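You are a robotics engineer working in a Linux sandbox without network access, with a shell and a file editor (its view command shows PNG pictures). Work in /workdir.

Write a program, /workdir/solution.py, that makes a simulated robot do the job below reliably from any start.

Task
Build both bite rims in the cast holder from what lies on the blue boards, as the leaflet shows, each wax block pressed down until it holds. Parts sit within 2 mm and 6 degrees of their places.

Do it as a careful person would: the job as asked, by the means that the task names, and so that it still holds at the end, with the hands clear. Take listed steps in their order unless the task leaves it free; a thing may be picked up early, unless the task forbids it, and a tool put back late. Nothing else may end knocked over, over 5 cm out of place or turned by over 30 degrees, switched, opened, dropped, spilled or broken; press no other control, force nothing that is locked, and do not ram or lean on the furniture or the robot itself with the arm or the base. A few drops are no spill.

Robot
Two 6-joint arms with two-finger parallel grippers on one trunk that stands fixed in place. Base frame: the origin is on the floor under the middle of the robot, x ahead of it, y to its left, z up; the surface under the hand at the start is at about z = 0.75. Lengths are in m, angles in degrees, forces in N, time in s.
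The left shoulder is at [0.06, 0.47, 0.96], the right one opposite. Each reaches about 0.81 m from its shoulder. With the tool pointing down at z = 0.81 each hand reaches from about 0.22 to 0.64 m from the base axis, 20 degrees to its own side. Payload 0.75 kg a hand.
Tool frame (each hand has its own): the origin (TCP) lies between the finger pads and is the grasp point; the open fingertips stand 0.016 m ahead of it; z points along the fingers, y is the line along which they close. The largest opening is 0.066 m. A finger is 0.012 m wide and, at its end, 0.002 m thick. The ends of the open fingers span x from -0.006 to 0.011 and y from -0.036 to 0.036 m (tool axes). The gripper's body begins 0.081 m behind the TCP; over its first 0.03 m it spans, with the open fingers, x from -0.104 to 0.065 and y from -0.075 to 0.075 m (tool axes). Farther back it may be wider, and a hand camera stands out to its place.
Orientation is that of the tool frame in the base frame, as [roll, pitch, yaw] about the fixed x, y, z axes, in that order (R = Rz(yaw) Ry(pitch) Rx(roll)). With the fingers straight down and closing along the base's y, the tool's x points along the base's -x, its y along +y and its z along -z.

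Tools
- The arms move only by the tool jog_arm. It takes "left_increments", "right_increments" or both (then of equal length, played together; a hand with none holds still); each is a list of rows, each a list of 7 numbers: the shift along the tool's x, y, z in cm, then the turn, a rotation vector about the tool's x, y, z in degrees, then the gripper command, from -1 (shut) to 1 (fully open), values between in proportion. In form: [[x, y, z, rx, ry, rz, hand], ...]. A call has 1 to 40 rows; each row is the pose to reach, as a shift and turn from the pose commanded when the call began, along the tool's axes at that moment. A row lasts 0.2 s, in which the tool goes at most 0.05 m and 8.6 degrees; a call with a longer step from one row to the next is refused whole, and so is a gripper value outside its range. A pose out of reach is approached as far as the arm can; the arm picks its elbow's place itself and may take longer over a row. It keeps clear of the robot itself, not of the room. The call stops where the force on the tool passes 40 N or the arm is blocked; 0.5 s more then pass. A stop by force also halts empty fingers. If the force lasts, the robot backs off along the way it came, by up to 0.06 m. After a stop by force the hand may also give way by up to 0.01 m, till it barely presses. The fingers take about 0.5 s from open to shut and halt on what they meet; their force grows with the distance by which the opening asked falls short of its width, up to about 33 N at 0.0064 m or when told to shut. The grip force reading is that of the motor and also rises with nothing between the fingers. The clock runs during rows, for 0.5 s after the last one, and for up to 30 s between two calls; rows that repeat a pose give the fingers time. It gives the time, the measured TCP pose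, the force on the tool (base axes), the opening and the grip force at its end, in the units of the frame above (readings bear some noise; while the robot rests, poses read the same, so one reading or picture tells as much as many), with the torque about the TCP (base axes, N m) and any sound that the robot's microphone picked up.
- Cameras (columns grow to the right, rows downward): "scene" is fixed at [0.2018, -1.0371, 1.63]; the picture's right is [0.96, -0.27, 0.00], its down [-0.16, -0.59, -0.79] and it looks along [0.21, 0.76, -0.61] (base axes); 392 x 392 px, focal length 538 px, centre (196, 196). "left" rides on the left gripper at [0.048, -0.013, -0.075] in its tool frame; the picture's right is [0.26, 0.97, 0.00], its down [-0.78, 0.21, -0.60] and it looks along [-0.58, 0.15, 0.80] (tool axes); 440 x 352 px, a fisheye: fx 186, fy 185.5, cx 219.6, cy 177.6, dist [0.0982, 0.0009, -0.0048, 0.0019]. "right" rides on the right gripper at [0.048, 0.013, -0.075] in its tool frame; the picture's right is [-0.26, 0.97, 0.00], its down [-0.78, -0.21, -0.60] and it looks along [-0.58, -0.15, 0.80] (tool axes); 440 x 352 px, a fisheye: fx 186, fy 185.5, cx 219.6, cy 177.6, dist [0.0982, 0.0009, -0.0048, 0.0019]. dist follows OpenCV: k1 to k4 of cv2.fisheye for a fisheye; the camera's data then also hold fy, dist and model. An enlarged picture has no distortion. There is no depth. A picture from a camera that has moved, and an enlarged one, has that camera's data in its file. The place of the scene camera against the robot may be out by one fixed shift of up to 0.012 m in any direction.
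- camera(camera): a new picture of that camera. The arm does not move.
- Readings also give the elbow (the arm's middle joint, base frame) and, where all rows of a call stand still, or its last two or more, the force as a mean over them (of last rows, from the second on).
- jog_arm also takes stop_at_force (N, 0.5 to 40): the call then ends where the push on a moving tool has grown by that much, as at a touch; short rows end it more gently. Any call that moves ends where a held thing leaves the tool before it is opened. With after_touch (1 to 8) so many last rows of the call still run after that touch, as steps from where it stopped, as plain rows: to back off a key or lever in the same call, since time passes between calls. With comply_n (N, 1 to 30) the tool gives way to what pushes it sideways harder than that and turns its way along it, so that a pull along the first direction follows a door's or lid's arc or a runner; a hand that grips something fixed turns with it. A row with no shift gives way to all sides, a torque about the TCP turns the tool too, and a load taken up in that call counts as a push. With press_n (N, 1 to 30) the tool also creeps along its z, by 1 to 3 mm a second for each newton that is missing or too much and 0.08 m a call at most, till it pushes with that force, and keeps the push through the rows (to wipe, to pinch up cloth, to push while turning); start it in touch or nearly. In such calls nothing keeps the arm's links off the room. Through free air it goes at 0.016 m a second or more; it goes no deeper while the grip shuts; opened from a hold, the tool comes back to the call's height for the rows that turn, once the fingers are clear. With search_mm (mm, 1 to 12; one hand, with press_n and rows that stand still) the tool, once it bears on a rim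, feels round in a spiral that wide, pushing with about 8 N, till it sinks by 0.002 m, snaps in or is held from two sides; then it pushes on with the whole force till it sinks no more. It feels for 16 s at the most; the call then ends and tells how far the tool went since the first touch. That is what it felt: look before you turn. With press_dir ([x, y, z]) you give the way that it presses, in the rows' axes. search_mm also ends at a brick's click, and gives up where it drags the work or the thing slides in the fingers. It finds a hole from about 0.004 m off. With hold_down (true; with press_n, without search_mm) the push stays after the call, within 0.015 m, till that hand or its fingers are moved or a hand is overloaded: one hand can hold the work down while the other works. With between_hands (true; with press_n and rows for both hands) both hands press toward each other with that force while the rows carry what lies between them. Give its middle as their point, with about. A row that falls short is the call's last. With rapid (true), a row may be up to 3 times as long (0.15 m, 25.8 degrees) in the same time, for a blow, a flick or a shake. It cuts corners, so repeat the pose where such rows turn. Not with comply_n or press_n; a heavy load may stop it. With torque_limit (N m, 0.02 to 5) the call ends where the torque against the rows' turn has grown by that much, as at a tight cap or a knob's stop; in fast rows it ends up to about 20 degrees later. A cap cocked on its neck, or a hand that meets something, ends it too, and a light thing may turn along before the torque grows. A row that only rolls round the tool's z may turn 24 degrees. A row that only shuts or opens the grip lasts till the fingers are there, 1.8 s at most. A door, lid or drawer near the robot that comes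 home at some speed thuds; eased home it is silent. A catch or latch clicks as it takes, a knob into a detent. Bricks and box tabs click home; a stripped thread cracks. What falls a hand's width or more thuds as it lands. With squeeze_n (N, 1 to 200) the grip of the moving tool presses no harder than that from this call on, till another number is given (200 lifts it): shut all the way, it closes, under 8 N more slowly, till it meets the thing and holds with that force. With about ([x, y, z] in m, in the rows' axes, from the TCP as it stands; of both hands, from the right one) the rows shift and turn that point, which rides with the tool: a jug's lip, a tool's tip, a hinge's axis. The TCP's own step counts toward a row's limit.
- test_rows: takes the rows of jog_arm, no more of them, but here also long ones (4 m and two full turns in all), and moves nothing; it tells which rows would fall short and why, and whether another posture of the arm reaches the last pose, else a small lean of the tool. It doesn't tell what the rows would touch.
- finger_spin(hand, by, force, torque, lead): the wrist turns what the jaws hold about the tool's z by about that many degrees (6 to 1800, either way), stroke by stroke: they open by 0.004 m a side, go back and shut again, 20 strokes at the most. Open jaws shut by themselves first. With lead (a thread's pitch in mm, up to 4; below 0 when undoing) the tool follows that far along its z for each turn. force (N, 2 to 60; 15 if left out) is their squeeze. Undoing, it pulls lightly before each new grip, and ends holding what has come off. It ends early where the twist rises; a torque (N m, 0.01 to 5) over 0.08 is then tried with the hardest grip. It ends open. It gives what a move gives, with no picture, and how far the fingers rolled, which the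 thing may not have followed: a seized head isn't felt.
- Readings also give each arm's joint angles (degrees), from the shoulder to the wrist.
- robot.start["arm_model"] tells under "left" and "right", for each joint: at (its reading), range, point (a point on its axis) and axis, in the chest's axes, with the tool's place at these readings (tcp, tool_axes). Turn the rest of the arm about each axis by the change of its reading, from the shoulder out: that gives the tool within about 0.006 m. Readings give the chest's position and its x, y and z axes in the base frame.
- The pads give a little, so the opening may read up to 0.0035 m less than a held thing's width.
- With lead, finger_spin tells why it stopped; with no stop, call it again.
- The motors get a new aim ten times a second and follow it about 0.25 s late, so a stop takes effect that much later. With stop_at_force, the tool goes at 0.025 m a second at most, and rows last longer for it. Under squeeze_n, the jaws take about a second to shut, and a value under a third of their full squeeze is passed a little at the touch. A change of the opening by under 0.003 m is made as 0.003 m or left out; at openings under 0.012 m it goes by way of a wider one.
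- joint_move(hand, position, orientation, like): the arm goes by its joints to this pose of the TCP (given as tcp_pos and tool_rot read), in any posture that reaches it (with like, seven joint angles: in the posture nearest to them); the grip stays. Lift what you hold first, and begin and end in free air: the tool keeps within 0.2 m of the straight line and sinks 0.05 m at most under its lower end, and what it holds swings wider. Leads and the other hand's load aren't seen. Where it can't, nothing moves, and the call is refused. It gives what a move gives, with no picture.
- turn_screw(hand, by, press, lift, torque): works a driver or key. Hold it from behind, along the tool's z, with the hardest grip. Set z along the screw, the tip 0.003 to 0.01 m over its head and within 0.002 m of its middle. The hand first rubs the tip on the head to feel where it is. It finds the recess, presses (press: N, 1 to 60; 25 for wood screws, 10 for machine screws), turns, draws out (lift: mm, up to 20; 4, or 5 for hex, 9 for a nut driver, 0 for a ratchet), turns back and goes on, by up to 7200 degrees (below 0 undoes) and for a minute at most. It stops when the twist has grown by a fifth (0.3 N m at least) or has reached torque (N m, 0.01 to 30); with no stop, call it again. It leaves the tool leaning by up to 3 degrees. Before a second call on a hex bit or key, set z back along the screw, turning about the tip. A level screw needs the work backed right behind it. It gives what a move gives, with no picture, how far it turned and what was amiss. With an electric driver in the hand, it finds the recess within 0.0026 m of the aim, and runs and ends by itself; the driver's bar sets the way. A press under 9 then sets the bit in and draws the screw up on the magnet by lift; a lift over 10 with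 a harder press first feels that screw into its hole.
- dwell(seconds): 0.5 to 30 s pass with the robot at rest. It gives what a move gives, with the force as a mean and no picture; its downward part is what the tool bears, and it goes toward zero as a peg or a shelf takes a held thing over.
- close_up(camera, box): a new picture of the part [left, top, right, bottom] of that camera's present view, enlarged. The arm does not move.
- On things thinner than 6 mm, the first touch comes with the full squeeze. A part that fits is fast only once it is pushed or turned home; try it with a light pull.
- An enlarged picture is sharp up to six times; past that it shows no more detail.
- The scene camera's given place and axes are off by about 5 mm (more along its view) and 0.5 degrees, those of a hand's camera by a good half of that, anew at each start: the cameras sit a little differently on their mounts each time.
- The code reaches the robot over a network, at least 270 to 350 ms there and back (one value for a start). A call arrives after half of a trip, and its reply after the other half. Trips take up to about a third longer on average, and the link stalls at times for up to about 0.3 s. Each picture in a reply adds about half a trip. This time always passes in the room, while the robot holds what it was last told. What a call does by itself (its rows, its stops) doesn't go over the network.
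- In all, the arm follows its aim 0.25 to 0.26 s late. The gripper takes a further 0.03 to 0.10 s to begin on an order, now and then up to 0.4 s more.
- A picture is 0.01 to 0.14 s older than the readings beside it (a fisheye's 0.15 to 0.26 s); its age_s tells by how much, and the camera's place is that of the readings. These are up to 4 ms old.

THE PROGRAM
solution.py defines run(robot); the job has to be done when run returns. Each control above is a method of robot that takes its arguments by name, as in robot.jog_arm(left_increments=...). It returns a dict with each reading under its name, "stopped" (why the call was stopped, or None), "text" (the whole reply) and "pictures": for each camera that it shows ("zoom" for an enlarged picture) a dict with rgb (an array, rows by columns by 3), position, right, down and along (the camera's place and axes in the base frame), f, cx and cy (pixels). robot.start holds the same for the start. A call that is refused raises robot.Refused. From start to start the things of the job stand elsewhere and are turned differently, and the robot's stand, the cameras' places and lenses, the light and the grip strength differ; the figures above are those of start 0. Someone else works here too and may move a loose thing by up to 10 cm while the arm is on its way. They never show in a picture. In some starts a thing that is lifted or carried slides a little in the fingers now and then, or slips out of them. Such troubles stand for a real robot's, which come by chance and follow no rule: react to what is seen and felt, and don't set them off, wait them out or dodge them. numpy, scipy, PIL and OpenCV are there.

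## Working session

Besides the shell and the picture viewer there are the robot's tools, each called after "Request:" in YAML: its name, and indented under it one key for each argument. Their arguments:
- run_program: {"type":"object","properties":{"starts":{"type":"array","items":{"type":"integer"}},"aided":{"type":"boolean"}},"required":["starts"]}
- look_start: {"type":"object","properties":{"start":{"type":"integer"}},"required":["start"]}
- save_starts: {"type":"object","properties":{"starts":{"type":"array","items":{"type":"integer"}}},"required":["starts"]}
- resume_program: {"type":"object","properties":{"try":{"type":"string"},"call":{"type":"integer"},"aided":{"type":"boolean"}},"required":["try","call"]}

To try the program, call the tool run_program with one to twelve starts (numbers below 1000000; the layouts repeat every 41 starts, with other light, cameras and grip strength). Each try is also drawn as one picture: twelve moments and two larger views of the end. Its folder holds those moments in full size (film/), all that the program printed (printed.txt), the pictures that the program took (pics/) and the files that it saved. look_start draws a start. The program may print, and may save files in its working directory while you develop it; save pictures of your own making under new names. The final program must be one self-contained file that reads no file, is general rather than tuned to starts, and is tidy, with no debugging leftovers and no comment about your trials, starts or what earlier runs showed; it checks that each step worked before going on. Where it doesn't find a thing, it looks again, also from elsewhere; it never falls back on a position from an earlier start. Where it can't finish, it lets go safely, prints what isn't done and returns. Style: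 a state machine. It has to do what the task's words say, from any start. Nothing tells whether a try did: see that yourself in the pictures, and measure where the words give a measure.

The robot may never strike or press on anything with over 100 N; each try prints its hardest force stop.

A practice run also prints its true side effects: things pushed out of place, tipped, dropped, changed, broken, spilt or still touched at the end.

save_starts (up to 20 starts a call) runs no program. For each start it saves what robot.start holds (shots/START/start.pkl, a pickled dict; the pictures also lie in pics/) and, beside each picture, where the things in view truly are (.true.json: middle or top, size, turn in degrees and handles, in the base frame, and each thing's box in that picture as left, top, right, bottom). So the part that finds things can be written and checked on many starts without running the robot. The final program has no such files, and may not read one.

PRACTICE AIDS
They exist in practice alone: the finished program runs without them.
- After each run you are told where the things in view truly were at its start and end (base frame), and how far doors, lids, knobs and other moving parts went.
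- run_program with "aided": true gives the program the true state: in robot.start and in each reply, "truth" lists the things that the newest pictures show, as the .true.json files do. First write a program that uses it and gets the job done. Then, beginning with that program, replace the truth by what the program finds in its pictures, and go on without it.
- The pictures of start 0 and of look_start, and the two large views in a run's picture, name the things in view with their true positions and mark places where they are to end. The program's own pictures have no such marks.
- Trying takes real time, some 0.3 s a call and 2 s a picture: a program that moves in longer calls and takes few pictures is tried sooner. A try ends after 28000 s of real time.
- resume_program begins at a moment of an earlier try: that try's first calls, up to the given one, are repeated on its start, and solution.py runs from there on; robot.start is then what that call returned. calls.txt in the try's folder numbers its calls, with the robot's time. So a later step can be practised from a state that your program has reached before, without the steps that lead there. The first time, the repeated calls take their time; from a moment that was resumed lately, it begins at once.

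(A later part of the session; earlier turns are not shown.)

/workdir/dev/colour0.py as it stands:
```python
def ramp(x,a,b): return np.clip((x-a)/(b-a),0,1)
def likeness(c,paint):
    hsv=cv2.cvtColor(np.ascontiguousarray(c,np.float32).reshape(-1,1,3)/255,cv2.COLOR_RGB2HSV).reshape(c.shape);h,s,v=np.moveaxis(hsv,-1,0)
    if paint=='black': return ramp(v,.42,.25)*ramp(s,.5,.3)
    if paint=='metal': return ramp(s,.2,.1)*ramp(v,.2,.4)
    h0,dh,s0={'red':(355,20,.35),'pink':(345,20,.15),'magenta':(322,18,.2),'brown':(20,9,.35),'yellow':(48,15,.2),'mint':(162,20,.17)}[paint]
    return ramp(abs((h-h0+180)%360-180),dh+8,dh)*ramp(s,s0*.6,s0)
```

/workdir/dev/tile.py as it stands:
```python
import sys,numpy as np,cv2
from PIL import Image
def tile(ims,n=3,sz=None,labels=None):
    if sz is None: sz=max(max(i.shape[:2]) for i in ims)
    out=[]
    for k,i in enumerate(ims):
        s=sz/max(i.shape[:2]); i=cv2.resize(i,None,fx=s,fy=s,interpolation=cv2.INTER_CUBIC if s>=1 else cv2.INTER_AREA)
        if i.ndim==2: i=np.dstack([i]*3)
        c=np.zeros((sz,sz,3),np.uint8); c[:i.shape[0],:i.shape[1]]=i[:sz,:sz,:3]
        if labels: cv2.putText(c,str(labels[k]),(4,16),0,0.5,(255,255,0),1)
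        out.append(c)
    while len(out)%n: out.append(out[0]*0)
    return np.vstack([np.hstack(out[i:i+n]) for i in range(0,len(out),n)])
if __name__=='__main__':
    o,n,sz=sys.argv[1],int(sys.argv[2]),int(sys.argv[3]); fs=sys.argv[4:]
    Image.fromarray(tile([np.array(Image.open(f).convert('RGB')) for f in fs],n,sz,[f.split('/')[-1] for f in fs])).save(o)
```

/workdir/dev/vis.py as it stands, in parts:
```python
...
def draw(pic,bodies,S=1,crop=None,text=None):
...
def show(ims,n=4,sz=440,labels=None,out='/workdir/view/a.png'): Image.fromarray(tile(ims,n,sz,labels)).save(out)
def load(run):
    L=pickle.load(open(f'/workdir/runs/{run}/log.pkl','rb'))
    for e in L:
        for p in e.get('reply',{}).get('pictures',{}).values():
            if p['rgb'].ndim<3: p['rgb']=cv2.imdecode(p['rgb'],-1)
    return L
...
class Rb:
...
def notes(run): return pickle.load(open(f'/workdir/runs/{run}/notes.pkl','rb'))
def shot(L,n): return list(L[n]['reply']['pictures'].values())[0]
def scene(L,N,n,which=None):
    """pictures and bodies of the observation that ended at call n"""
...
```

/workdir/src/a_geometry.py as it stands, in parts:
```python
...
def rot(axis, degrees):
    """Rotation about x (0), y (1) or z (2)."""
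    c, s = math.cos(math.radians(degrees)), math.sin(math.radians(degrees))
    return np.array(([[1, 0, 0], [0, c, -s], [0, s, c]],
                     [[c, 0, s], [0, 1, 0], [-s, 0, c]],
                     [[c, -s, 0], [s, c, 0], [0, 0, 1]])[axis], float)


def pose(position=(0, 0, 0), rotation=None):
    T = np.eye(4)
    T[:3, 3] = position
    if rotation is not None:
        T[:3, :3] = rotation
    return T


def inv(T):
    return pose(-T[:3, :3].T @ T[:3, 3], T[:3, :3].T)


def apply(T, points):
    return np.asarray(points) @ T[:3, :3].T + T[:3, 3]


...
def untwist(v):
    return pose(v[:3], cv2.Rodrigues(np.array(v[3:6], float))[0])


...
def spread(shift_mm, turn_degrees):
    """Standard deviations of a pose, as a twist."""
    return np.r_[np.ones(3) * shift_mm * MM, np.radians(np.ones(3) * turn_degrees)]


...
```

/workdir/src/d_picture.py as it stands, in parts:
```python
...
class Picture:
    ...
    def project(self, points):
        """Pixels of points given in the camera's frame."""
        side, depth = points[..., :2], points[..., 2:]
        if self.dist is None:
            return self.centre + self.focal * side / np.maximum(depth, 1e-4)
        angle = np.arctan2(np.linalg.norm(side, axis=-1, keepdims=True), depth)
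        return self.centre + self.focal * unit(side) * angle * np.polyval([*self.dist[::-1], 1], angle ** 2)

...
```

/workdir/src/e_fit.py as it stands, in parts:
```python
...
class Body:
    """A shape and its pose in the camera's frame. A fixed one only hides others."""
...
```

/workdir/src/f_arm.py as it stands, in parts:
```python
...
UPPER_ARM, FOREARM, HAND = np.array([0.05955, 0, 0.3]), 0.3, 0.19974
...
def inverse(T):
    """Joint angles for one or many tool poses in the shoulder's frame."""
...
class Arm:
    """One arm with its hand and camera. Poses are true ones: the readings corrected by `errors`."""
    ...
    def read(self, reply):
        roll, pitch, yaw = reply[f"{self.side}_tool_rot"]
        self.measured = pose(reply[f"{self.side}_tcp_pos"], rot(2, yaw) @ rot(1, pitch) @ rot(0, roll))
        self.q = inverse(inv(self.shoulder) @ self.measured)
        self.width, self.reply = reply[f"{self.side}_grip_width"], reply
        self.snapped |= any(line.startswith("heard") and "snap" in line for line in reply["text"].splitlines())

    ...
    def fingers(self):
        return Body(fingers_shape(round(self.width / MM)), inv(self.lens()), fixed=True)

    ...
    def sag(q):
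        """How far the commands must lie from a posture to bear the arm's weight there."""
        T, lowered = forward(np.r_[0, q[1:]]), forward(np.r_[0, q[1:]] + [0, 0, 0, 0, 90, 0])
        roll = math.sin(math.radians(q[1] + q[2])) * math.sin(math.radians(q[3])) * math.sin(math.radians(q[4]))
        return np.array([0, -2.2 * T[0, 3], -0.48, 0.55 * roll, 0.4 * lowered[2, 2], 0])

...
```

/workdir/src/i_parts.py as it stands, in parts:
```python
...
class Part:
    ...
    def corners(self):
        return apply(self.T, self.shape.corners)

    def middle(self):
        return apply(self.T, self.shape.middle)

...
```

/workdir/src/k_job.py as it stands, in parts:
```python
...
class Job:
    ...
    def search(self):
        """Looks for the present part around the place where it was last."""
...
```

```bash
cd /workdir/dev; cat > aims.py <<'E'
from vis import *
import re
np.set_printoptions(precision=1,suppress=True,linewidth=220,sign=' ',floatmode='fixed')
def aims(L):
    aim={}
    for n,(e) in enumerate(L):
        if n==0: arms={s:Arm(Rb(L),s) for s in('left','right')};continue
        if 'reply' not in e or 'left_tcp_pos' not in e['reply']: continue
        if e['call']=='joint_move':
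            s=e['kw']['hand'];r,p,y=e['kw']['orientation'];aim[s]=pose(e['kw']['position'],rot(2,y)@rot(1,p)@rot(0,r))
        for a in arms.values(): a.read(e['reply'])
        if e['call']=='jog_arm':
            s='left' if 'left_increments' in e['kw'] else 'right';rows=np.array(e['kw'][s+'_increments'])
            poses=[aim[s]@untwist(r[:6]*spread(10,1)) for r in rows]
            aim[s]=arms[s].measured if e['reply']['stopped'] else poses[-1]
            yield n,e,arms[s],poses
if __name__=='__main__':
    L=pickle.load(open(f'/workdir/runs/{sys.argv[1]}/log.pkl','rb'))
    for p in L[0]['reply']['pictures'].values(): p['rgb']=cv2.imdecode(p['rgb'],-1)
    for n,e,a,poses in aims(L):
        if int(sys.argv[2])<=n<=int(sys.argv[3]):
            c=inverse(inv(a.shoulder)@poses[-1]);msg=[l for l in e['reply']['text'].splitlines() if 'out of reach' in l]
            print(n,a.side[0],len(poses),'q',a.q,'cmd-q-sag',c-a.q-a.sag(a.q),msg[0][50:] if msg else '')
E
python aims.py 015_start1 220 250; python aims.py 015_start7 192 200
```

```text
220 l 7 q [-27.2  46.8  69.5 -24.8  67.4 -83.4] cmd-q-sag [-0.0 -0.2 -0.0 -0.2 -0.0  0.0] 
222 l 40 q [-50.2  17.7 108.8  26.4  52.0  38.9] cmd-q-sag [-0.2 -0.7  0.5  0.2 -0.1  0.3] 
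223 l 18 q [-56.7  22.8 122.6  49.4  36.4  61.1] cmd-q-sag [ 0.1 -0.6 -0.0  0.5 -0.1 -0.6] 
225 l 4 q [-54.2  24.4 120.5  41.8  35.2  70.1] cmd-q-sag [-0.1 -0.7 -0.0  0.2  0.1 -0.5] 
226 l 4 q [-54.2  23.5 120.5  41.6  35.2  70.4] cmd-q-sag [-0.0  0.2  0.0  0.2  0.1 -0.3] 
227 l 4 q [-54.4  24.8 120.5  43.1  34.7  68.3] cmd-q-sag [ 0.0 -0.2  0.0 -0.4  0.0  0.4] 
228 l 4 q [-54.4  24.8 120.4  43.5  34.7  67.9] cmd-q-sag [ 0.0  0.0  0.1 -0.3 -0.0  0.4] 
229 l 8 q [-54.3  17.7 119.6  37.5  40.5  75.7] cmd-q-sag [-0.0  0.1  0.1 -0.2  0.1  0.1] 
231 l 14 q [-61.7  16.6 131.8  78.0  39.4  47.1] cmd-q-sag [ 0.1  1.5  0.1  2.2 -0.5 -3.3] rm can: row 11 (row 11: the arm would meet the robot's body; short by 0.013 m and 0.0 degrees)
233 l 12 q [-52.1  12.9 134.8  77.7  21.5  74.3] cmd-q-sag [-0.0  0.6 -0.2  5.9  0.1 -7.2] 
235 l 35 q [-41.1  24.8 103.3   3.5  56.4  -5.6] cmd-q-sag [ 0.2 -0.7  0.5 -0.6 -2.0 -0.2] 
237 l 7 q [-41.5  30.2 102.0   4.7  55.2  -7.0] cmd-q-sag [ 0.2 -0.4 -0.2 -0.6 -1.7 -0.2] 
239 l 4 q [-41.7  29.6 101.8   5.4  55.0  -7.7] cmd-q-sag [ 0.2  0.1 -0.1 -0.7 -1.5 -0.2] 
240 l 4 q [-41.3  29.6 101.8   4.3  55.0  -6.6] cmd-q-sag [ 0.2  0.0  0.0 -0.7 -1.7 -0.1] 
241 l 4 q [-41.4  29.6 101.7   4.7  54.9  -7.1] cmd-q-sag [ 0.1 -0.1  0.1 -0.6 -1.5 -0.1] 
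242 l 4 q [-41.4  29.6 101.7   4.8  55.2  -7.3] cmd-q-sag [ 0.0  0.1  0.1 -0.4 -1.6 -0.2] 
243 l 4 q [-41.5  30.6 101.3   4.9  55.4  -7.4] cmd-q-sag [ 0.1 -0.7  0.3 -0.5 -1.6 -0.2] 
244 l 4 q [-41.6  30.0 101.4   5.2  55.5  -7.8] cmd-q-sag [ 0.1 -0.1  0.1 -0.6 -1.6  0.0] 
245 l 4 q [-41.6  30.0 101.3   5.2  55.7  -7.5] cmd-q-sag [ 0.0 -0.0  0.1 -0.3 -1.6 -0.6] 
246 l 4 q [-41.6  29.9 101.4   5.2  55.9  -7.8] cmd-q-sag [ 0.0  0.0 -0.0 -0.3 -1.8 -0.3] 
247 l 4 q [-41.7  29.9 101.2   5.5  56.1  -7.9] cmd-q-sag [ 0.1 -0.0  0.1 -0.5 -1.9 -0.3] 
248 l 4 q [-41.1  29.9 101.3   3.8  56.1  -6.4] cmd-q-sag [ 0.2  0.0 -0.0 -0.4 -1.8 -0.1] 
249 l 6 q [-41.2  30.9 101.7   4.7  53.8  -6.2] cmd-q-sag [-0.0  1.3  0.1 -0.7 -2.6 -1.1] 
250 l 4 q [-41.2  30.9 101.8   4.8  53.5  -6.4] cmd-q-sag [ 0.0  1.3  0.0 -0.7 -2.2 -0.9] 
192 l 4 q [-47.0  33.4  94.8  11.2  53.4  85.4] cmd-q-sag [ 0.0  0.0 -0.0 -0.0 -0.0 -0.3] 
193 l 8 q [-47.0  28.5  93.2  10.5  59.8  87.0] cmd-q-sag [ 0.1  0.1 -0.0 -0.0 -0.1 -0.4] 
195 l 21 q [-58.9  -2.9 148.2  33.2  55.1  -1.3] cmd-q-sag [-0.0  3.8  0.7  1.8 -4.3 -3.5] rm can: row 17 (row 17: the arm would meet the robot's body; short by 0.006 m and 0.0 degrees)
197 l 8 q [-58.1   2.2 151.0  36.9  47.5  -7.0] cmd-q-sag [-0.1  4.7  0.3  3.7 -5.6 -6.4] rm can: row 5 (row 5: the arm would meet the robot's body; short by 0.006 m and 0.0 degrees)
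199 l 4 q [-58.1   2.2 151.0  37.0  47.4  -7.0] cmd-q-sag [-0.0  4.7 -0.0  2.6 -5.1 -4.9] rm can: row 1 (row 1: the arm would meet the robot's body; short by 0.003 m and 1.0 degrees)
200 l 4 q [-58.1   2.2 151.0  37.0  47.4  -7.0] cmd-q-sag [-0.0  4.7 -0.0  2.6 -5.1 -4.9] rm can: row 1 (row 1: the arm would meet the robot's body; short by 0.003 m and 1.0 degrees)
```

```bash
cd /workdir/dev; cat > body.py <<'E'
from aims import *
bad=[];good=[];lim=[]
for s in (1,2,3,4,5,7,10,11,14,16):
    L=pickle.load(open(f'/workdir/runs/015_start{s}/log.pkl','rb'))
    for p in L[0]['reply']['pictures'].values(): p['rgb']=cv2.imdecode(p['rgb'],-1)
    for n,e,a,poses in aims(L):
        msg=[l for l in e['reply']['text'].splitlines() if 'out of reach' in l]
        def feat(T):
            T=T.copy();w=T[:3,3]-HAND*T[:3,2];q=inverse(inv(a.shoulder)@T);m=np.array([1,a.sign,1])
            return np.r_[w*m*1e3,T[:3,3]*m*1e3,q*[a.sign,1,1,a.sign,1,a.sign],s,n]
        if msg:
            k=int(re.search(r'row (\d+)',msg[0]).group(1))
            (bad if 'body' in msg[0] else lim).append(feat(poses[k-1]))
            if 'body' not in msg[0]: print(s,n,msg[0][50:],lim[-1])
            good+=[feat(T) for T in poses[:k-1]]
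        elif not e['reply']['stopped']: good+=[feat(T) for T in poses]
bad,good=np.array(bad),np.array(good);np.savez('body.npz',bad=bad,good=good)
last=None
for b in bad:
    if last is None or abs(b-last)[:3].max()>12: print(b);last=b
E
python body.py | head -70
```

```text
5 240 rm can: row 4 (row 4: joint 6 at its end (1 is at the shoulder); short by 0.01 m and 2.0 degrees) [ 501.5  123.7  979.3  596.8   57.1  816.9  -38.1   54.9   55.4    3.3   34.1 -179.7    5.0  240.0]
7 360 rm can: row 1 (row 1: joint 5 at its end (1 is at the shoulder); short by 0.006 m and 2.0 degrees) [ 328.6  340.9 1047.9  196.0  406.2  913.5  -25.7    4.1  129.6    0.4   94.0    8.8    7.0  360.0]
7 361 rm can: row 1 (row 1: joint 5 at its end (1 is at the shoulder); short by 0.016 m and 4.0 degrees) [ 385.5  318.0 1066.0  215.3  401.4 1002.9  -25.0   11.2  114.9    1.3  125.5   10.5    7.0  361.0]
[202.0 206.0 963.5 338.5 212.8 817.8 -61.7  18.7 131.9  80.7  38.8  43.7   1.0 231.0]
[224.0 212.7 973.8 340.9 216.2 811.9 -57.5  17.4 130.7  70.9  32.2  60.3   1.0 301.0]
[224.9 213.1 957.6 338.1 220.6 793.1 -57.3  20.4 130.7  72.5  31.4  58.9   1.0 303.0]
[222.8 212.8 941.6 339.4 211.3 779.4 -57.7  23.4 130.8  82.3  29.6  47.7   1.0 305.0]
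[221.4 215.1 922.5 334.4 212.7 757.9 -57.7  26.9 131.0  87.6  28.2  41.4   1.0 316.0]
[213.2 218.5 965.5 339.9 217.9 811.1 -58.7  17.8 133.1  81.0  33.2  50.1   1.0 333.0]
[226.6 220.4 958.0 335.0 224.7 790.3 -56.3  19.8 131.9  72.2  29.1  59.4   1.0 339.0]
[227.9 217.8 944.8 339.9 211.8 779.5 -56.4  22.7 131.1  81.9  27.0  47.7   1.0 341.0]
[228.5 220.2 927.7 335.6 213.1 759.3 -56.0  25.9 131.2  86.6  25.2  42.4   1.0 352.0]
[211.6 218.0 964.8 338.0 217.3 810.2 -59.0  17.9 133.2  80.9  33.2  50.0   1.0 369.0]
[224.1 212.8 957.4 337.4 219.5 793.0 -57.5  20.5 130.8  72.8  31.3  58.7   1.0 373.0]
[220.7 212.7 938.7 338.4 211.1 777.4 -58.0  23.9 131.0  83.8  29.9  45.9   1.0 375.0]
[220.5 215.0 924.6 326.5 211.6 755.4 -57.8  26.5 131.1  83.8  26.3  45.3   1.0 386.0]
[211.3 217.2 965.5 337.0 216.2 810.4 -59.1  17.8 133.0  80.2  33.1  50.6   1.0 403.0]
[223.5 211.8 972.9 339.6 215.4 810.4 -57.7  17.6 130.6  70.6  32.1  60.8   1.0 405.0]
[227.5 216.4 943.0 340.1 214.2 778.0 -56.6  23.1 130.9  80.9  28.0  49.4   1.0 409.0]
[220.0 214.7 921.3 333.7 212.4 757.0 -57.9  27.2 131.1  88.1  28.4  40.7   1.0 420.0]
[211.6 217.0 965.0 338.6 216.7 810.8 -59.1  17.9 133.0  80.7  33.5  50.3   1.0 437.0]
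[225.5 211.2 958.4 337.8 219.2 793.4 -57.4  20.5 130.3  71.3  31.5  60.4   1.0 441.0]
[231.1 210.4 944.7 343.6 212.8 779.6 -56.6  23.5 129.4  77.0  29.3  53.8   1.0 443.0]
[219.9 213.7 921.4 333.7 212.3 757.2 -58.1  27.2 130.9  87.5  28.7  41.5   1.0 454.0]
[212.2 216.7 965.7 338.8 216.3 811.2 -59.0  17.9 132.8  80.4  33.4  50.7   1.0 471.0]
[221.1 212.6 939.4 338.7 211.6 777.9 -58.0  23.8 130.9  83.2  30.0  46.2   1.0 477.0]
[219.2 214.7 921.3 332.7 212.3 757.0 -58.1  27.1 131.1  88.1  28.4  40.3   1.0 488.0]
[212.9 217.3 966.4 339.1 216.5 811.6 -58.8  17.7 132.9  80.3  33.1  51.0   1.0 505.0]
[231.6 209.1 945.3 345.9 209.4 781.5 -56.7  23.5 129.1  78.3  29.3  52.3   1.0 511.0]
[227.0 219.2 925.3 335.6 216.4 757.7 -56.4  26.3 131.2  85.8  26.5  43.8   1.0 522.0]
[213.0 216.8 966.2 339.2 215.9 811.4 -58.9  17.8 132.8  80.2  33.1  50.9   1.0 539.0]
[225.8 209.8 959.4 340.1 215.7 795.7 -57.5  20.4 130.0  72.3  31.6  59.0   1.0 543.0]
[231.4 209.3 945.3 345.5 209.3 781.3 -56.7  23.4 129.2  78.3  29.2  52.2   1.0 545.0]
[227.0 219.2 925.4 335.2 216.4 757.6 -56.4  26.3 131.2  85.7  26.4  43.9   1.0 556.0]
[ 199.2  -12.4  832.9  354.3  101.7  780.1  -73.9   62.1   73.7   64.9   92.5 -138.2    4.0  581.0]
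[ 187.2  -16.8  796.1  349.1   98.7  776.8  -75.3   68.0   69.5   70.7   99.7 -140.7    4.0  583.0]
[ 191.6  -17.3  771.6  352.5  100.0  755.5  -74.9   72.3   65.6   71.1  100.3 -140.1    4.0  593.0]
[ 171.1  285.2 1009.7  223.4  372.1  837.6  -59.0   -1.4  148.4   33.9   53.6   -2.8    7.0  195.0]
[169.7 294.3 970.8 222.8 374.2 795.6 -58.0   7.4 151.2  40.9  41.9 -13.6   7.0 197.0]
[168.3 296.4 952.0 216.6 375.9 775.2 -58.0  12.3 151.7  43.1  37.5 -16.4   7.0 210.0]
[199.8 351.1 978.6 206.2 365.4 779.4 -40.4   2.5 155.8  10.9  23.4 -65.5   7.0 231.0]
[206.0 302.0 960.2 219.7 380.4 777.0 -49.0  11.7 148.2  29.3  39.2   6.5   7.0 255.0]
[105.2 274.8 976.2 206.0 358.1 825.2 -77.0   5.1 152.5  46.4  54.0  46.0   7.0 273.0]
[ 287.4  351.5 1012.8  208.5  393.7  834.2  -27.5    3.9  140.0    0.3   62.7    7.3    7.0  334.0]
[278.5 358.3 991.8 205.1 397.1 810.2 -27.1   6.7 143.0   0.4  54.8   6.4   7.0 336.0]
[258.8 368.8 982.3 206.6 396.1 791.4 -27.0   6.2 147.8   0.3  43.2   5.9   7.0 338.0]
[ 278.7  356.8 1002.3  191.0  404.8  829.4  -27.3    4.6  142.5    0.8   62.9    6.2    7.0  348.0]
[ 265.8  349.0 1017.2  208.7  395.6  831.6  -30.4    0.5  143.4    3.8   57.6    1.5    7.0  366.0]
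[257.5 347.0 991.3 205.7 396.4 804.8 -31.9   5.2 145.7   5.5  49.8  -1.7   7.0 368.0]
[247.3 343.7 977.8 204.3 394.3 789.4 -34.0   7.6 147.3   7.4  44.0  -5.4   7.0 370.0]
[253.5 344.8 993.2 204.6 396.9 806.6 -32.9   4.5 146.0   6.4  50.0  -3.4   7.0 380.0]
[244.6 345.6 961.2 200.8 395.2 772.7 -34.0  11.4 148.1   7.6  39.4  -5.7   7.0 381.0]
[255.1 345.5 993.7 207.1 395.3 806.3 -32.5   4.5 145.8   6.1  49.5  -3.0   7.0 391.0]
```

```bash
cd /workdir/dev; cat > bars.py <<'E'
from vis import *
ims=[];lab=[]
for run,ns in (('015_start16',[189,191,218,230,234,258,264,366]),('015_start10',[]),('015_start3',[230,243,247,259,267,297])):
    L=load(run);N=notes(run)
    for n in ns:
        if not [x for x in N if x['n']==n]: continue
        a,pics,P,note=scene(L,N,n);p=P[note['part']+1];pic=pics[-1]
        uv=pic.project(apply(inv(pic.T),p.corners()));c=(uv.min(0)+uv.max(0))/2;h=np.ptp(uv,axis=0).max()*.62
        im=cv2.getRectSubPix(np.ascontiguousarray(shot(L,n)['rgb']),(int(2*h),int(2*h)),tuple(map(float,c)))
        t=min([t for t in L[n]['reply']['truth'] if 'straight' in t['name']],key=lambda t:np.linalg.norm(np.array(t['centre'])-p.middle()))
        ims.append(im);lab.append(f"{run[-2:]} {n} tilt {t['tilt']} px{int(2*h)}")
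print(t)
show(ims,4,360,lab)
E
python bars.py
```

```text
{'name': 'straight red wax block', 'centre': [0.359, 0.163, 0.764], 'size': [0.01, 0.024, 0.012], 'yaw': -3.0, 'tilt': 0, 'foot_top_z': [0.758, 0.77]}
```

View /workdir/view/a.png

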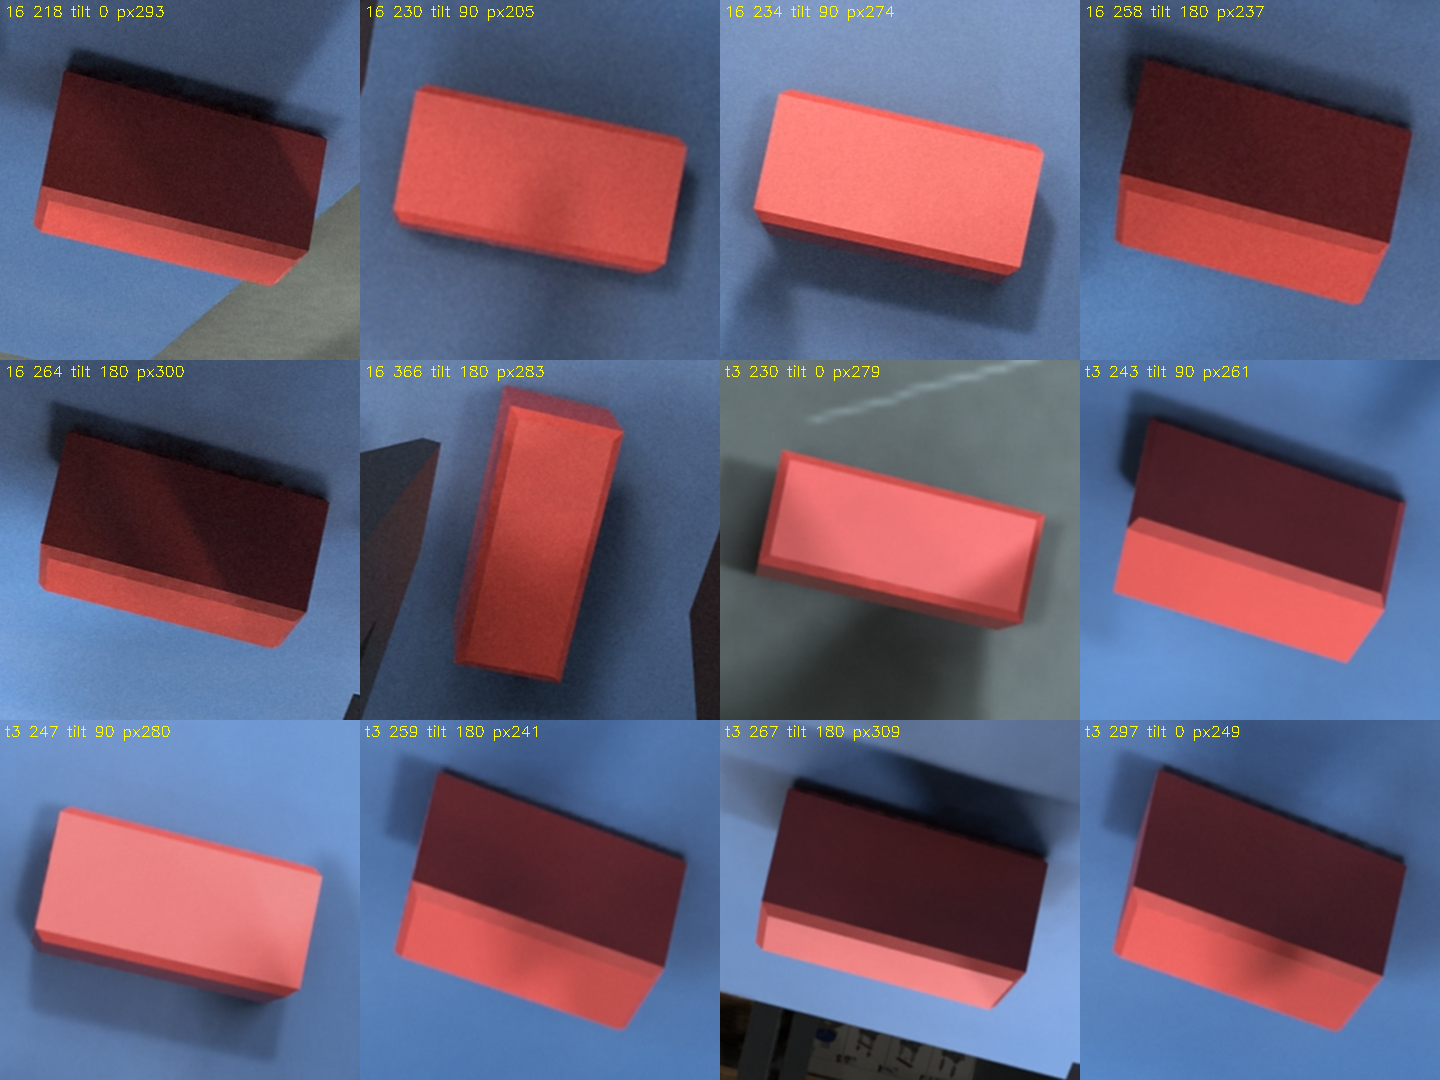

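```bash
cd /workdir/runs; for s in 0 2 3 4 8 10 16; do echo "== $s"; grep -E -B3 "  press [2-9]" 015_start$s/trace.txt | grep -E "obs|snap|press" | awk '/obs/{o=$0} /snap/{sn=1} /  press/{print (sn?"SNAP ":"none "), o, "|", $4,$5,$6,$7,$8; sn=0}' | tr -s ' ' | cut -c1-200; done
```

```text
== 0
SNAP 172 352 obs [ 75 76 77] err[ 0.3 -0.9 -0.4] yaw 0.9 tilt 0.3/3.0 miss [-0.1 0.3 2.5 -0.4 0.2 0.1] H err[ 1.2 -0.3 0.2] | 3 [3.35, 5.18, 15.95] 
SNAP 198 406 obs [ 77 65 79 71] err[ 0.2 -0.5 -1.0] yaw 0.1 tilt 0.6/1.0 miss [-0.0 0.3 1.8 0.4 0.4 -0.4] H err[ 0.7 -0.3 -0.4] | 2 [5.73, 5.56, 13.93] 
SNAP 231 476 obs [ 79 81 72 77 73] err[-0.0 -0.1 0.1] yaw 0.4 tilt 0.4/6.0 miss [ 0.3 0.3 3.9 0.4 -0.2 0.0] H err[ 0.7 -0.4 0.2] | 3 [-0.61, 0.2, 15.64] 
== 2
SNAP 169 331 obs [ 77 73 82] err[ 1.7 1.0 -1.8] yaw 0.8 tilt 0.5/2.0 miss [-0.3 -0.0 2.0 0.1 0.6 0.2] H err[ 1.8 0.2 0.2] | 3 [2.67, -2.4, 17.39] 
SNAP 333 746 obs [ 79 75 84 69] err[ 1.5 0.3 -1.3] yaw -0.9 tilt 1.0/1.0 miss [-0.2 0.3 2.9 0.2 0.8 -2.2] H err[ 1.3 -0.1 -0.4] | 3 [0.16, -0.11, 17.22] 
== 3
SNAP 183 392 obs [ 70 83 80] err[-1.8 1.3 -0.6] yaw 0.9 tilt 0.9/7.0 miss [-0.4 -0.5 3.0 -0.0 -0.8 0.4] H err[-1.8 1.5 -0.5] | 2 [-1.54, -1.71, 13.13] 
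SNAP 212 459 obs [ 70 81 77 66] err[-1.6 1.1 -0.9] yaw -1.8 tilt 0.1/0.0 miss [ 0.1 0.0 2.7 0.1 0.1 -0.3] H err[-2.7 1.0 -0.4] | 3 [7.28, -8.86, 15.8] 
== 4
SNAP 248 587 obs [ 74 66 79] err[-0.8 2.2 -1.6] yaw 0.6 tilt 0.1/3.0 miss [-0.4 0.4 2.2 0.1 -0.1 -0.0] H err[-1.1 1.8 0.2] | 3 [4.11, 3.57, 15.92] 
SNAP 293 688 obs [ 68 69 71 68] err[-1.4 1.1 0.3] yaw 0.9 tilt 0.4/1.0 miss [-0.4 0.3 3.2 0.2 0.0 0.1] H err[-1.7 1.5 0.1] | 2 [1.52, 1.54, 12.26] 
SNAP 315 726 obs [ 61 54 84 70 70] err[-1.1 2.2 0.4] yaw 0.1 tilt 0.4/2.0 miss [ 0.1 0.1 3.5 0.3 -0.3 0.4] H err[-1.6 2.1 -0.2] | 2 [11.96, 8.7, 13.05] 
SNAP 567 1387 obs [ 64 57 73] err[-1.3 3.2 -0.1] yaw 0.8 tilt 0.5/2.0 miss [ 0.3 0.2 1.8 -0.3 0.3 0.1] H err[-1.7 2.4 0.1] | 2 [0.53, 0.37, 12.96] 
none 699 1735 obs [ 67 64 74 67] err[-0.3 3.4 -0.3] yaw -1.5 tilt 1.7/178.0 miss [ 0.1 -0.6 2.6 0.4 1.6 -0.2] H err[-2.3 2.6 0.2] | 5 [0.91, 0.8, 27.33] 
none 713 1759 obs [ 66 63 77 75] err[-0.6 3.1 -0.3] yaw -3.0 tilt 0.9/179.0 miss [-0.1 0.1 2.3 -0.2 -1.0 0.3] H err[-2.4 2.5 0.5] | 5 [5.94, 5.28, 25.88] 
none 749 1836 obs [ 71 41 63 69] err[-1.2 2.8 0.2] yaw 0.6 tilt 0.1/178.0 miss [ 0.5 0.1 2.6 -0.0 -0.0 0.0] H err[-0.8 2.4 -0.3] | 5 [2.25, 1.88, 26.74] 
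none 763 1860 obs [ 63 41 63 69] err[-1.3 2.4 0.4] yaw -0.1 tilt 0.7/178.0 miss [ 0.6 -0.1 2.8 0.6 -0.3 0.4] H err[-1.0 2.3 -0.4] | 5 [8.06, 6.84, 26.88] 
none 781 1890 obs [ 73 35 62 70] err[-1.7 3.0 -0.3] yaw 0.4 tilt 0.6/179.0 miss [ 0.3 0.2 2.2 0.6 -0.2 -0.1] H err[-1.0 2.5 -0.4] | 5 [-4.03, -4.38, 28.68] 
== 8
SNAP 173 320 obs [ 73 79 79] err[ 0.1 -2.0 -2.0] yaw -0.2 tilt 0.8/2.0 miss [-0.1 0.4 1.6 -0.3 -0.8 -1.0] H err[ 0.5 -3.4 0.3] | 4 [5.68, -6.32, 22.0] 
SNAP 200 371 obs [ 74 66 82 69] err[ 0.7 -3.5 -0.2] yaw -0.3 tilt 0.1/1.0 miss [ 0.1 0.2 2.6 -0.3 -0.2 1.2] H err[ 0.6 -3.6 -0.1] | 2 [5.36, -5.71, 15.1] 
== 10
none 204 432 obs [ 55 72 82] err[ 0.9 3.2 -2.1] yaw -1.9 tilt 1.6/21.0 miss [-0.0 0.4 4.1 0.9 -1.3 -0.2] H err[ 1.5 4.0 -0.2] | 5 [2.86, 2.84, 29.76] 
none 222 461 obs [ 60 84 81] err[ 0.7 3.4 -2.4] yaw -1.4 tilt 0.1/19.0 miss [ 0.2 0.5 3.9 -0.1 -0.1 0.0] H err[ 1.3 4.0 -0.3] | 5 [0.26, 0.21, 28.48] 
SNAP 275 562 obs [ 66 77 80] err[ 1.0 2.8 -0.9] yaw 0.7 tilt 1.3/5.0 miss [ 0.6 0.5 3.0 1.3 -0.4 0.8] H err[ 1.1 3.8 0.1] | 3 [10.1, 12.22, 17.42] 
SNAP 308 627 obs [ 66 63 80 73] err[ 1.0 3.1 -0.1] yaw -0.0 tilt 1.9/2.0 miss [ 0.3 -0.2 1.7 -0.7 -2.0 0.2] H err[ 2.0 3.7 0.0] | 2 [2.66, -2.77, 14.57] 
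none 344 709 obs [ 66 82 65 75 67] err[ 1.2 2.7 -1.9] yaw 2.2 tilt 1.2/9.0 miss [ 0.5 0.4 3.9 -1.0 -0.5 0.5] H err[ 1.4 3.3 0.2] | 5 [0.41, -0.31, 27.75] 
none 362 738 obs [ 63 75 76 77 71] err[ 0.9 2.4 -1.2] yaw -1.0 tilt 0.9/9.0 miss [ 0.1 -0.4 1.2 -0.7 -0.5 -0.9] H err[ 1.1 3.2 0.6] | 5 [-8.5, 14.67, 29.16] 
none 383 771 obs [ 61 76 66 75 68] err[ 1.5 2.6 -1.3] yaw -0.8 tilt 0.4/7.0 miss [-0.2 0.0 0.3 -0.3 -0.3 -0.5] H err[ 1.3 2.9 0.4] | 5 [-0.61, 2.43, 28.71] 
SNAP 419 846 obs [ 66 74 70 72 66] err[ 0.9 3.4 -1.1] yaw 1.7 tilt 1.2/2.0 miss [-0.2 0.3 1.3 1.2 0.1 1.4] H err[ 1.4 3.3 -0.3] | 2 [-3.07, -5.02, 13.63] 
SNAP 488 990 obs [ 68 65 63] err[ 1.3 3.7 0.6] yaw -0.1 tilt 0.7/2.0 miss [ 0.5 0.2 1.5 0.2 0.6 -0.6] H err[ 0.9 3.4 0.1] | 2 [-2.79, -4.78, 12.84] 
none 530 1085 obs [ 75 43 53 63] err[ 0.8 3.0 -0.6] yaw 0.4 tilt 0.2/179.0 miss [ 0.2 0.1 1.8 0.1 -0.0 -0.3] H err[ 0.9 3.3 -0.2] | 5 [5.95, 5.56, 29.26] 
none 543 1106 obs [ 75 45 53 62] err[ 0.6 3.1 0.6] yaw 0.4 tilt 0.3/180.0 miss [ 0.3 0.3 1.0 -0.3 -0.0 -0.2] H err[ 0.7 3.4 -0.2] | 5 [7.21, 7.35, 29.13] 
none 556 1127 obs [ 74 43 52 63] err[ 1.2 3.6 -0.7] yaw 0.5 tilt 1.7/178.0 miss [ 0.5 0.1 2.7 1.2 -1.2 0.2] H err[ 0.7 3.1 -0.2] | 5 [-0.13, -0.33, 29.15] 
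none 592 1206 obs [ 75 49 52 63] err[ 1.4 3.1 0.2] yaw 0.2 tilt 0.5/180.0 miss [ 0.2 -0.6 0.3 -0.4 -0.4 0.0] H err[ 0.7 3.4 -0.0] | 5 [-8.47, -10.09, 27.13] 
none 605 1227 obs [ 73 42 52 63] err[ 1.0 3.6 -0.0] yaw 0.5 tilt 0.7/179.0 miss [ 0.5 -0.2 3.2 0.6 -0.4 0.4] H err[ 0.8 3.2 -0.1] | 5 [6.79, 6.88, 28.78] 
none 620 1251 obs [ 73 41 51 61] err[ 1.1 3.5 0.1] yaw 0.1 tilt 1.4/178.0 miss [ 0.4 -0.1 2.4 1.3 -0.2 0.2] H err[ 0.9 3.1 -0.2] | 5 [-7.25, -9.17, 27.55] 
none 656 1330 obs [ 72 46 51 63] err[ 0.7 3.3 -0.4] yaw -0.1 tilt 1.7/178.0 miss [-0.2 0.6 2.1 0.9 -1.5 -0.2] H err[ 0.9 3.1 -0.3] | 5 [-0.78, -1.51, 28.78] 
none 670 1351 obs [ 72 42 53 63] err[ 1.0 3.5 -0.5] yaw 0.1 tilt 0.1/180.0 miss [-0.4 0.2 2.0 0.1 -0.1 0.1] H err[ 0.7 3.1 -0.4] | 5 [-6.27, -7.65, 28.23] 
none 686 1377 obs [ 73 45 52 62] err[ 0.7 3.9 0.1] yaw 0.2 tilt 1.3/179.0 miss [ 0.5 -0.0 2.4 1.2 -0.0 0.2] H err[ 0.4 3.4 -0.2] | 5 [1.14, 0.19, 27.81] 
== 16
SNAP 178 349 obs [ 67 82 84] err[ 3.5 -0.2 -1.1] yaw 0.7 tilt 0.7/2.0 miss [-0.1 -0.0 3.6 -0.6 0.1 1.5] H err[ 2.6 -0.7 0.2] | 4 [2.51, -2.73, 20.78] 
SNAP 203 391 obs [ 73 68 79 68] err[ 1.8 -0.2 -0.2] yaw 0.4 tilt 0.3/2.0 miss [-0.0 -0.3 3.3 0.5 0.1 0.2] H err[ 2.4 -0.6 -0.3] | 2 [-4.11, 4.0, 12.79] 
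none 393 822 obs [ 74 59 74 75 68] err[ 2.2 -0.3 -0.2] yaw 0.0 tilt 1.5/178.0 miss [-0.1 0.2 2.8 1.4 0.4 0.7] H err[ 2.6 -0.5 -0.0] | 5 [7.6, -9.74, 29.37] 
none 414 853 obs [ 73 53 72 74 69] err[ 2.6 0.3 -0.1] yaw -0.6 tilt 1.5/178.0 miss [-0.2 -0.2 2.7 0.6 1.3 0.7] H err[ 2.6 -0.5 0.1] | 5 [13.08, -17.14, 30.45] 
none 457 925 obs [ 76 58 71 75 68] err[ 2.2 -0.6 -0.4] yaw -0.6 tilt 0.9/179.0 miss [ 0.6 0.1 2.3 0.9 -0.0 0.6] H err[ 2.7 -0.8 0.3] | 5 [3.92, -5.14, 28.93] 
none 472 947 obs [ 77 55 77 73 70] err[ 2.7 -0.3 -0.5] yaw -0.3 tilt 1.8/178.0 miss [ 0.4 -0.3 2.4 1.6 0.6 -0.2] H err[ 2.6 -0.6 0.1] | 5 [-1.41, 3.22, 26.78] 
none 490 975 obs [ 76 51 73 74 71] err[ 2.7 -0.9 -1.3] yaw 0.1 tilt 1.1/179.0 miss [-0.1 -0.2 1.8 0.9 0.4 0.2] H err[ 2.6 -0.7 -0.0] | 5 [4.26, -5.83, 29.9] 
none 528 1039 obs [ 72 54 75 73 68] err[ 2.2 -0.0 0.2] yaw -0.3 tilt 0.1/180.0 miss [ 0.3 0.1 3.0 -0.1 0.0 -0.1] H err[ 2.7 -0.6 0.1] | 5 [11.24, -13.68, 28.42] 
none 543 1061 obs [ 71 59 67 73 73] err[ 2.4 -0.6 0.0] yaw 0.0 tilt 1.3/178.0 miss [-0.1 0.5 2.7 1.0 0.6 0.2] H err[ 2.7 -0.6 0.2] | 5 [5.55, -7.12, 29.25] 
none 560 1087 obs [ 76 51 74 72 71] err[ 2.7 -0.5 0.3] yaw -0.5 tilt 1.1/178.0 miss [-0.2 -0.2 3.1 1.0 0.2 0.5] H err[ 2.5 -0.4 0.1] | 5 [4.95, -5.97, 28.29] 
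```

```bash
cd /workdir/runs; f(){ echo "=== $1"; awk -v a=$2 -v b=$3 '$1>=a && $1<=b' 015_start$1/trace.txt | cut -c1-160; }; f 10 165 285; f 10 490 540
```

```text
=== 10
 167  342     obs [ 84] err[ 0.7  2.8 -1.4] yaw  0.2 tilt 1.8/0.0
 169  346     obs [ 85] err[ 0.6  2.9 -0.7] yaw  0.6 tilt 1.8/0.0
 173  353     settle 3 calls [ 0.6  0.4 -0.2 -0.1 -0.3 -0.1]
 174  355     grip 0.0 -> 12.0
 174  355   XX grasp the fingers have not closed on the curved block  
 175  357     grip 19.0 -> 18.9
 177  361 done recover curved block [360.6 -41.1 755.3]
 180  369 done search curved block [356.6 -39.6 756.7]
 180  369   hold curved block right w 10 lean -24 q [  65.0   42.2   88.2  -35.5   40.1 -102.9]
 182  380     obs [ 86] err[ 1.5  3.4 -0.9] yaw  0.1 tilt 1.7/0.0
 184  384     obs [ 85] err[ 1.4  3.1 -0.5] yaw  0.3 tilt 1.6/0.0
 186  388     settle 1 calls [-0.0 -0.1 -0.3 -0.1 -0.5  0.2]
 187  390     grip 0.0 -> 11.8
 189  392     obs [ 75] err[ 0.9  2.7 -1.0] yaw -0.3 tilt 2.3/14.0 held [-3.8 -0.9  0.9  1.7 -2.5 -4.1]
 193  414     obs [ 63  83  80] err[ 1.1  2.4 -1.6] yaw -0.1 tilt 4.8/17.0 miss [ 0.4 -0.4 40.8 -2.2 -4.2  0.2] H err[ 1.5  3.9 -0.5] 
 203  432     settle 9 calls [ 0.8  0.2  1.8 -1.1 -0.9 -0.3]
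 204  432     obs [ 55  72  82] err[ 0.9  3.2 -2.1] yaw -1.9 tilt 1.6/21.0 miss [-0.0  0.4  4.1  0.9 -1.3 -0.2] H err[ 1.5  4.0 -0.2] 
 210  442     press 5 [2.86, 2.84, 29.76]
 210  442   XX press the curved block does not take hold  
 211  444 done recover curved block [ 468.7   35.0  795.9]
 213  448     obs [ 60  82  81] err[ 0.9  3.6 -3.1] yaw -1.5 tilt 1.6/20.0 miss [ 0.7 -0.9 35.5  1.2  1.2  0.1] H err[ 1.6  4.2 -0.7] 
 216  454     settle 2 calls [ 0.8 -0.0  0.5 -0.3 -0.5 -0.2]
 217  454     obs [ 60  72  77] err[ 0.2  3.5 -2.5] yaw -2.2 tilt 0.5/19.0 miss [-0.0  0.8  2.8  0.5  0.2 -0.7] H err[ 1.4  3.8 -0.3] 
 221  461     settle 3 calls [ 0.3 -0.1  1.5 -0.2  0.1 -0.2]
 222  461     obs [ 60  84  81] err[ 0.7  3.4 -2.4] yaw -1.4 tilt 0.1/19.0 miss [ 0.2  0.5  3.9 -0.1 -0.1  0.0] H err[ 1.3  4.0 -0.3] 
 228  471     press 5 [0.26, 0.21, 28.48]
 228  471   XX press the curved block does not take hold  
 229  473   stage [ 356.0 -447.9  750.0] 0 0
 229  473 done recover curved block [ 469.9   34.0  796.3]
 231  481     obs [ 83] err[ 1.1  2.8 -2.9] yaw -1.7 tilt 1.3/17.0 held [-4.9 -1.2  2.6  0.9 -5.4 -5.7]
 234  486     grip 19.0 -> 19.5
 236  489     obs [ 85] err[ 1.3  4.2 -0.6] yaw  0.2 tilt 1.0/0.0
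 236  489 done set_down curved block [ 356.3 -459.8  755.4]
 236  489   hold curved block right w 10 lean -23 q [ -3.5  28.4 115.8   4.2  58.0   9.2]
 238  493     obs [ 85] err[ 1.2  4.0 -0.8] yaw  0.4 tilt 1.0/0.0
 240  497     obs [ 84] err[ 1.3  4.2 -1.3] yaw -0.0 tilt 1.0/0.0
 242  501     settle 1 calls [ 1.0 -0.2 -0.4 -0.5  0.0  0.3]
 243  503     grip 0.0 -> 11.7
 244  505    !! stopped in row 7 (right hand): the held thing left the tool; the commanded pose is now the measured one
 244  505   XX grasp the right arm was stopped: stopped in row 7 (right hand): the held thing left the tool; the commanded pose is now the measured one  
 245  507     grip 19.0 -> 19.0
 247  511 done recover curved block [ 357.0 -459.9  785.0]
 250  514 done search curved block [ 339.1 -458.1  753.9]
 250  514   hold curved block right w 10 lean -25 q [  4.9  28.9 116.2  -8.6  59.5  -8.7]
 252  521     obs [ 85] err[ 1.1  4.0 -1.0] yaw  1.0 tilt 1.0/0.0
 254  525     obs [ 84] err[ 0.9  4.0 -1.3] yaw  0.8 tilt 1.5/0.0
 255  527     settle 1 calls [ 1.1  0.1  0.9 -0.9  0.0  0.2]
 257  530     settle 1 calls [ 0.8 -0.2  0.1 -0.2  0.1 -0.1]
 258  532     grip 0.0 -> 11.5
 260  534     obs [ 83] err[ 1.3  3.5 -0.9] yaw  1.0 tilt 1.5/1.0 held [-1.4 -1.8 -1.7 -0.4  2.1  5.2]
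 262  543     obs [ 64  83  83] err[ 1.1  2.8 -2.5] yaw  0.4 tilt 2.9/2.0 miss [-1.0 -2.1 43.5 -2.3 -1.5  0.1] H err[ 1.3  3.7 -1.0] 
 264  546     obs [ 71  78  80] err[ 0.2  3.2 -1.2] yaw  0.4 tilt 0.3/4.0 miss [-0.3  1.0  2.8 -0.2  0.1 -0.3] H err[ 1.0  3.5  0.1] 
 269  555     settle 4 calls [-0.5 -0.0  1.5  0.6  0.7  0.7]
 270  555     obs [ 67  76  80] err[ 0.9  2.8 -1.5] yaw  0.7 tilt 1.2/4.0 miss [ 0.0 -0.9  4.8 -1.2  0.2  0.6] H err[ 1.4  3.9 -0.2] 
 274  562     settle 3 calls [ 0.2 -0.1  0.9 -0.4 -0.8 -0.4]
 275  562     obs [ 66  77  80] err[ 1.0  2.8 -0.9] yaw  0.7 tilt 1.3/5.0 miss [ 0.6  0.5  3.0  1.3 -0.4  0.8] H err[ 1.1  3.8  0.1] 
 278  568    !! heard: snap
 279  569     press 3 [10.1, 12.22, 17.42]
 280  571     grip 19.0 -> 19.5
 282  573     obs [ 69  80  82] err[ 1.7  3.3  1.7] yaw  1.9 tilt 1.4/0.0 miss [ 0.9  0.5  1.6  0.3 -1.3  2.2] H err[ 1.7  4.1  0.1] 
 282  573 done release curved block [ 469.7   33.2  793.1]
 282  573   hold first red block left w 10 lean -16 q [-60.1  46.6  75.5  18.0  50.0 110.7]
=== 10
 490  993    !! heard: snap
 491  995     press 2 [-2.79, -4.78, 12.84]
 492  997     grip 19.0 -> 18.9
 494  999     obs [ 73  60  75] err[ 1.2  3.2  1.0] yaw -0.0 tilt 1.0/0.0 miss [ 0.7 -0.2  0.9  0.4  0.9 -0.4] H err[ 1.1  3.1  0.0] 
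 494  999 done release first pink block [500.2 -34.7 793.0]
 494  999   hold second pink block right w 10 lean -12 q [  13.9   15.9  134.3   19.6   36.4   19.1]
 497 1012     obs [ 82  68  82  78  63] err[ 0.3  4.1  2.4] yaw  5.2 tilt 86.7/90.0
 497 1012   hold second pink block right w 29 lean -31 q [ 36.6  31.2 114.0 -19.3  63.7 -18.3]
 499 1020     obs [ 76  76  53  54  75] err[ 0.4  3.8  1.5] yaw  6.2 tilt 89.8/90.0
 501 1024     obs [ 81] err[ 0.5  3.8  0.7] yaw  6.2 tilt 91.0/90.0
 504 1030     settle 2 calls [-0.3  1.0  0.4 -0.1 -0.3  0.1]
 505 1031     grip 0.0 -> 27.8
 507 1034     obs [ 74] err[ 1.1  3.1 -0.7] yaw -8.4 tilt 95.2/90.0 held [ 0.4 -0.0  1.9  0.5  4.4  0.5]
 507 1034   stage [ 356.0 -196.0  758.0] -60 0
 509 1043     obs [ 45] err[ 1.4  2.7  0.7] yaw  0.1 tilt 2.6/175.0 held [ 2.2 -0.0  3.1  0.3  2.4  0.3]
 512 1049     grip 38.0 -> 37.8
 514 1051     obs [ 52] err[ 1.5  2.3  0.2] yaw -0.7 tilt 2.1/180.0
 514 1051 done set_down second pink block [ 356.5 -196.7  764.2]
 514 1051   hold second pink block right w 10 lean -17 q [43.1 39.0 90.1 -2.7 67.8 10.1]
 516 1058     obs [ 65  65  42  35  69] err[ 0.6  3.7  1.5] yaw  0.0 tilt 0.5/180.0
 518 1061     obs [ 68] err[ 0.8  4.1  0.7] yaw  0.1 tilt 1.1/180.0
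 519 1064     settle 1 calls [ 0.0 -0.5 -1.0 -0.1 -0.1 -0.1]
 522 1069     settle 2 calls [ 0.4 -0.0  0.2 -0.1 -0.1 -0.2]
 523 1071     grip 0.0 -> 8.8
 525 1073     obs [ 64] err[ 0.8  2.9  0.8] yaw  0.2 tilt 0.4/180.0 held [ 0.2  0.0  0.2  0.1  0.7  0.5]
 527 1081     obs [ 75  37  52  60] err[ 1.1  3.5 -0.2] yaw  0.5 tilt 0.2/180.0 miss [ 2.4 -1.5 36.2  0.1 -0.3 -0.1] H err[ 0.6  3.6 -0.2] 
 529 1085     settle 1 calls [ 0.4 -0.1 -0.8  0.5 -0.5 -0.3]
 530 1085     obs [ 75  43  53  63] err[ 0.8  3.0 -0.6] yaw  0.4 tilt 0.2/179.0 miss [ 0.2  0.1  1.8  0.1 -0.0 -0.3] H err[ 0.9  3.3 -0.2] 
 536 1095     press 5 [5.95, 5.56, 29.26]
 536 1095   XX press the second pink block does not take hold  
 537 1097 done recover second pink block [503.5 -73.3 793.4]
 539 1100     obs [ 74  43  52  57] err[ 0.6  3.1 -0.9] yaw  0.5 tilt 0.1/180.0 miss [ 0.9  0.6 38.7  0.1 -0.3  0.2] H err[ 0.4  3.1 -0.4] 
```

```bash
cd /workdir/dev; cat > look.py <<'E'
from vis import *
ims=[];lab=[];sz=int(sys.argv[1]);cols=int(sys.argv[2])
for spec in sys.argv[3:]:
    run,ns=spec.split(':');run=run if '_' in run else '015_start'+run
    L=load(run);N=notes(run)
    for n in map(int,ns.split(',')):
        a,pics,P,note=scene(L,N,n);p=P[note['part']+1];pic=pics[-1];eye=inv(pic.T)
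        bodies=[Body(p.shape,eye@p.T),a.fingers()]+[Body(q.shape,eye@q.T,fixed=True) for q in P if q is not p and q.T is not None and np.linalg.norm(q.middle()-p.middle())<.1]
        ims.append(draw(pic,bodies,1.5,crop=True));lab.append(f"{run[4:]} {n}")
show(ims,cols,sz,lab)
E
python look.py 480 3 10:184,189,193,204,331,344
```

```text
(no output)
```

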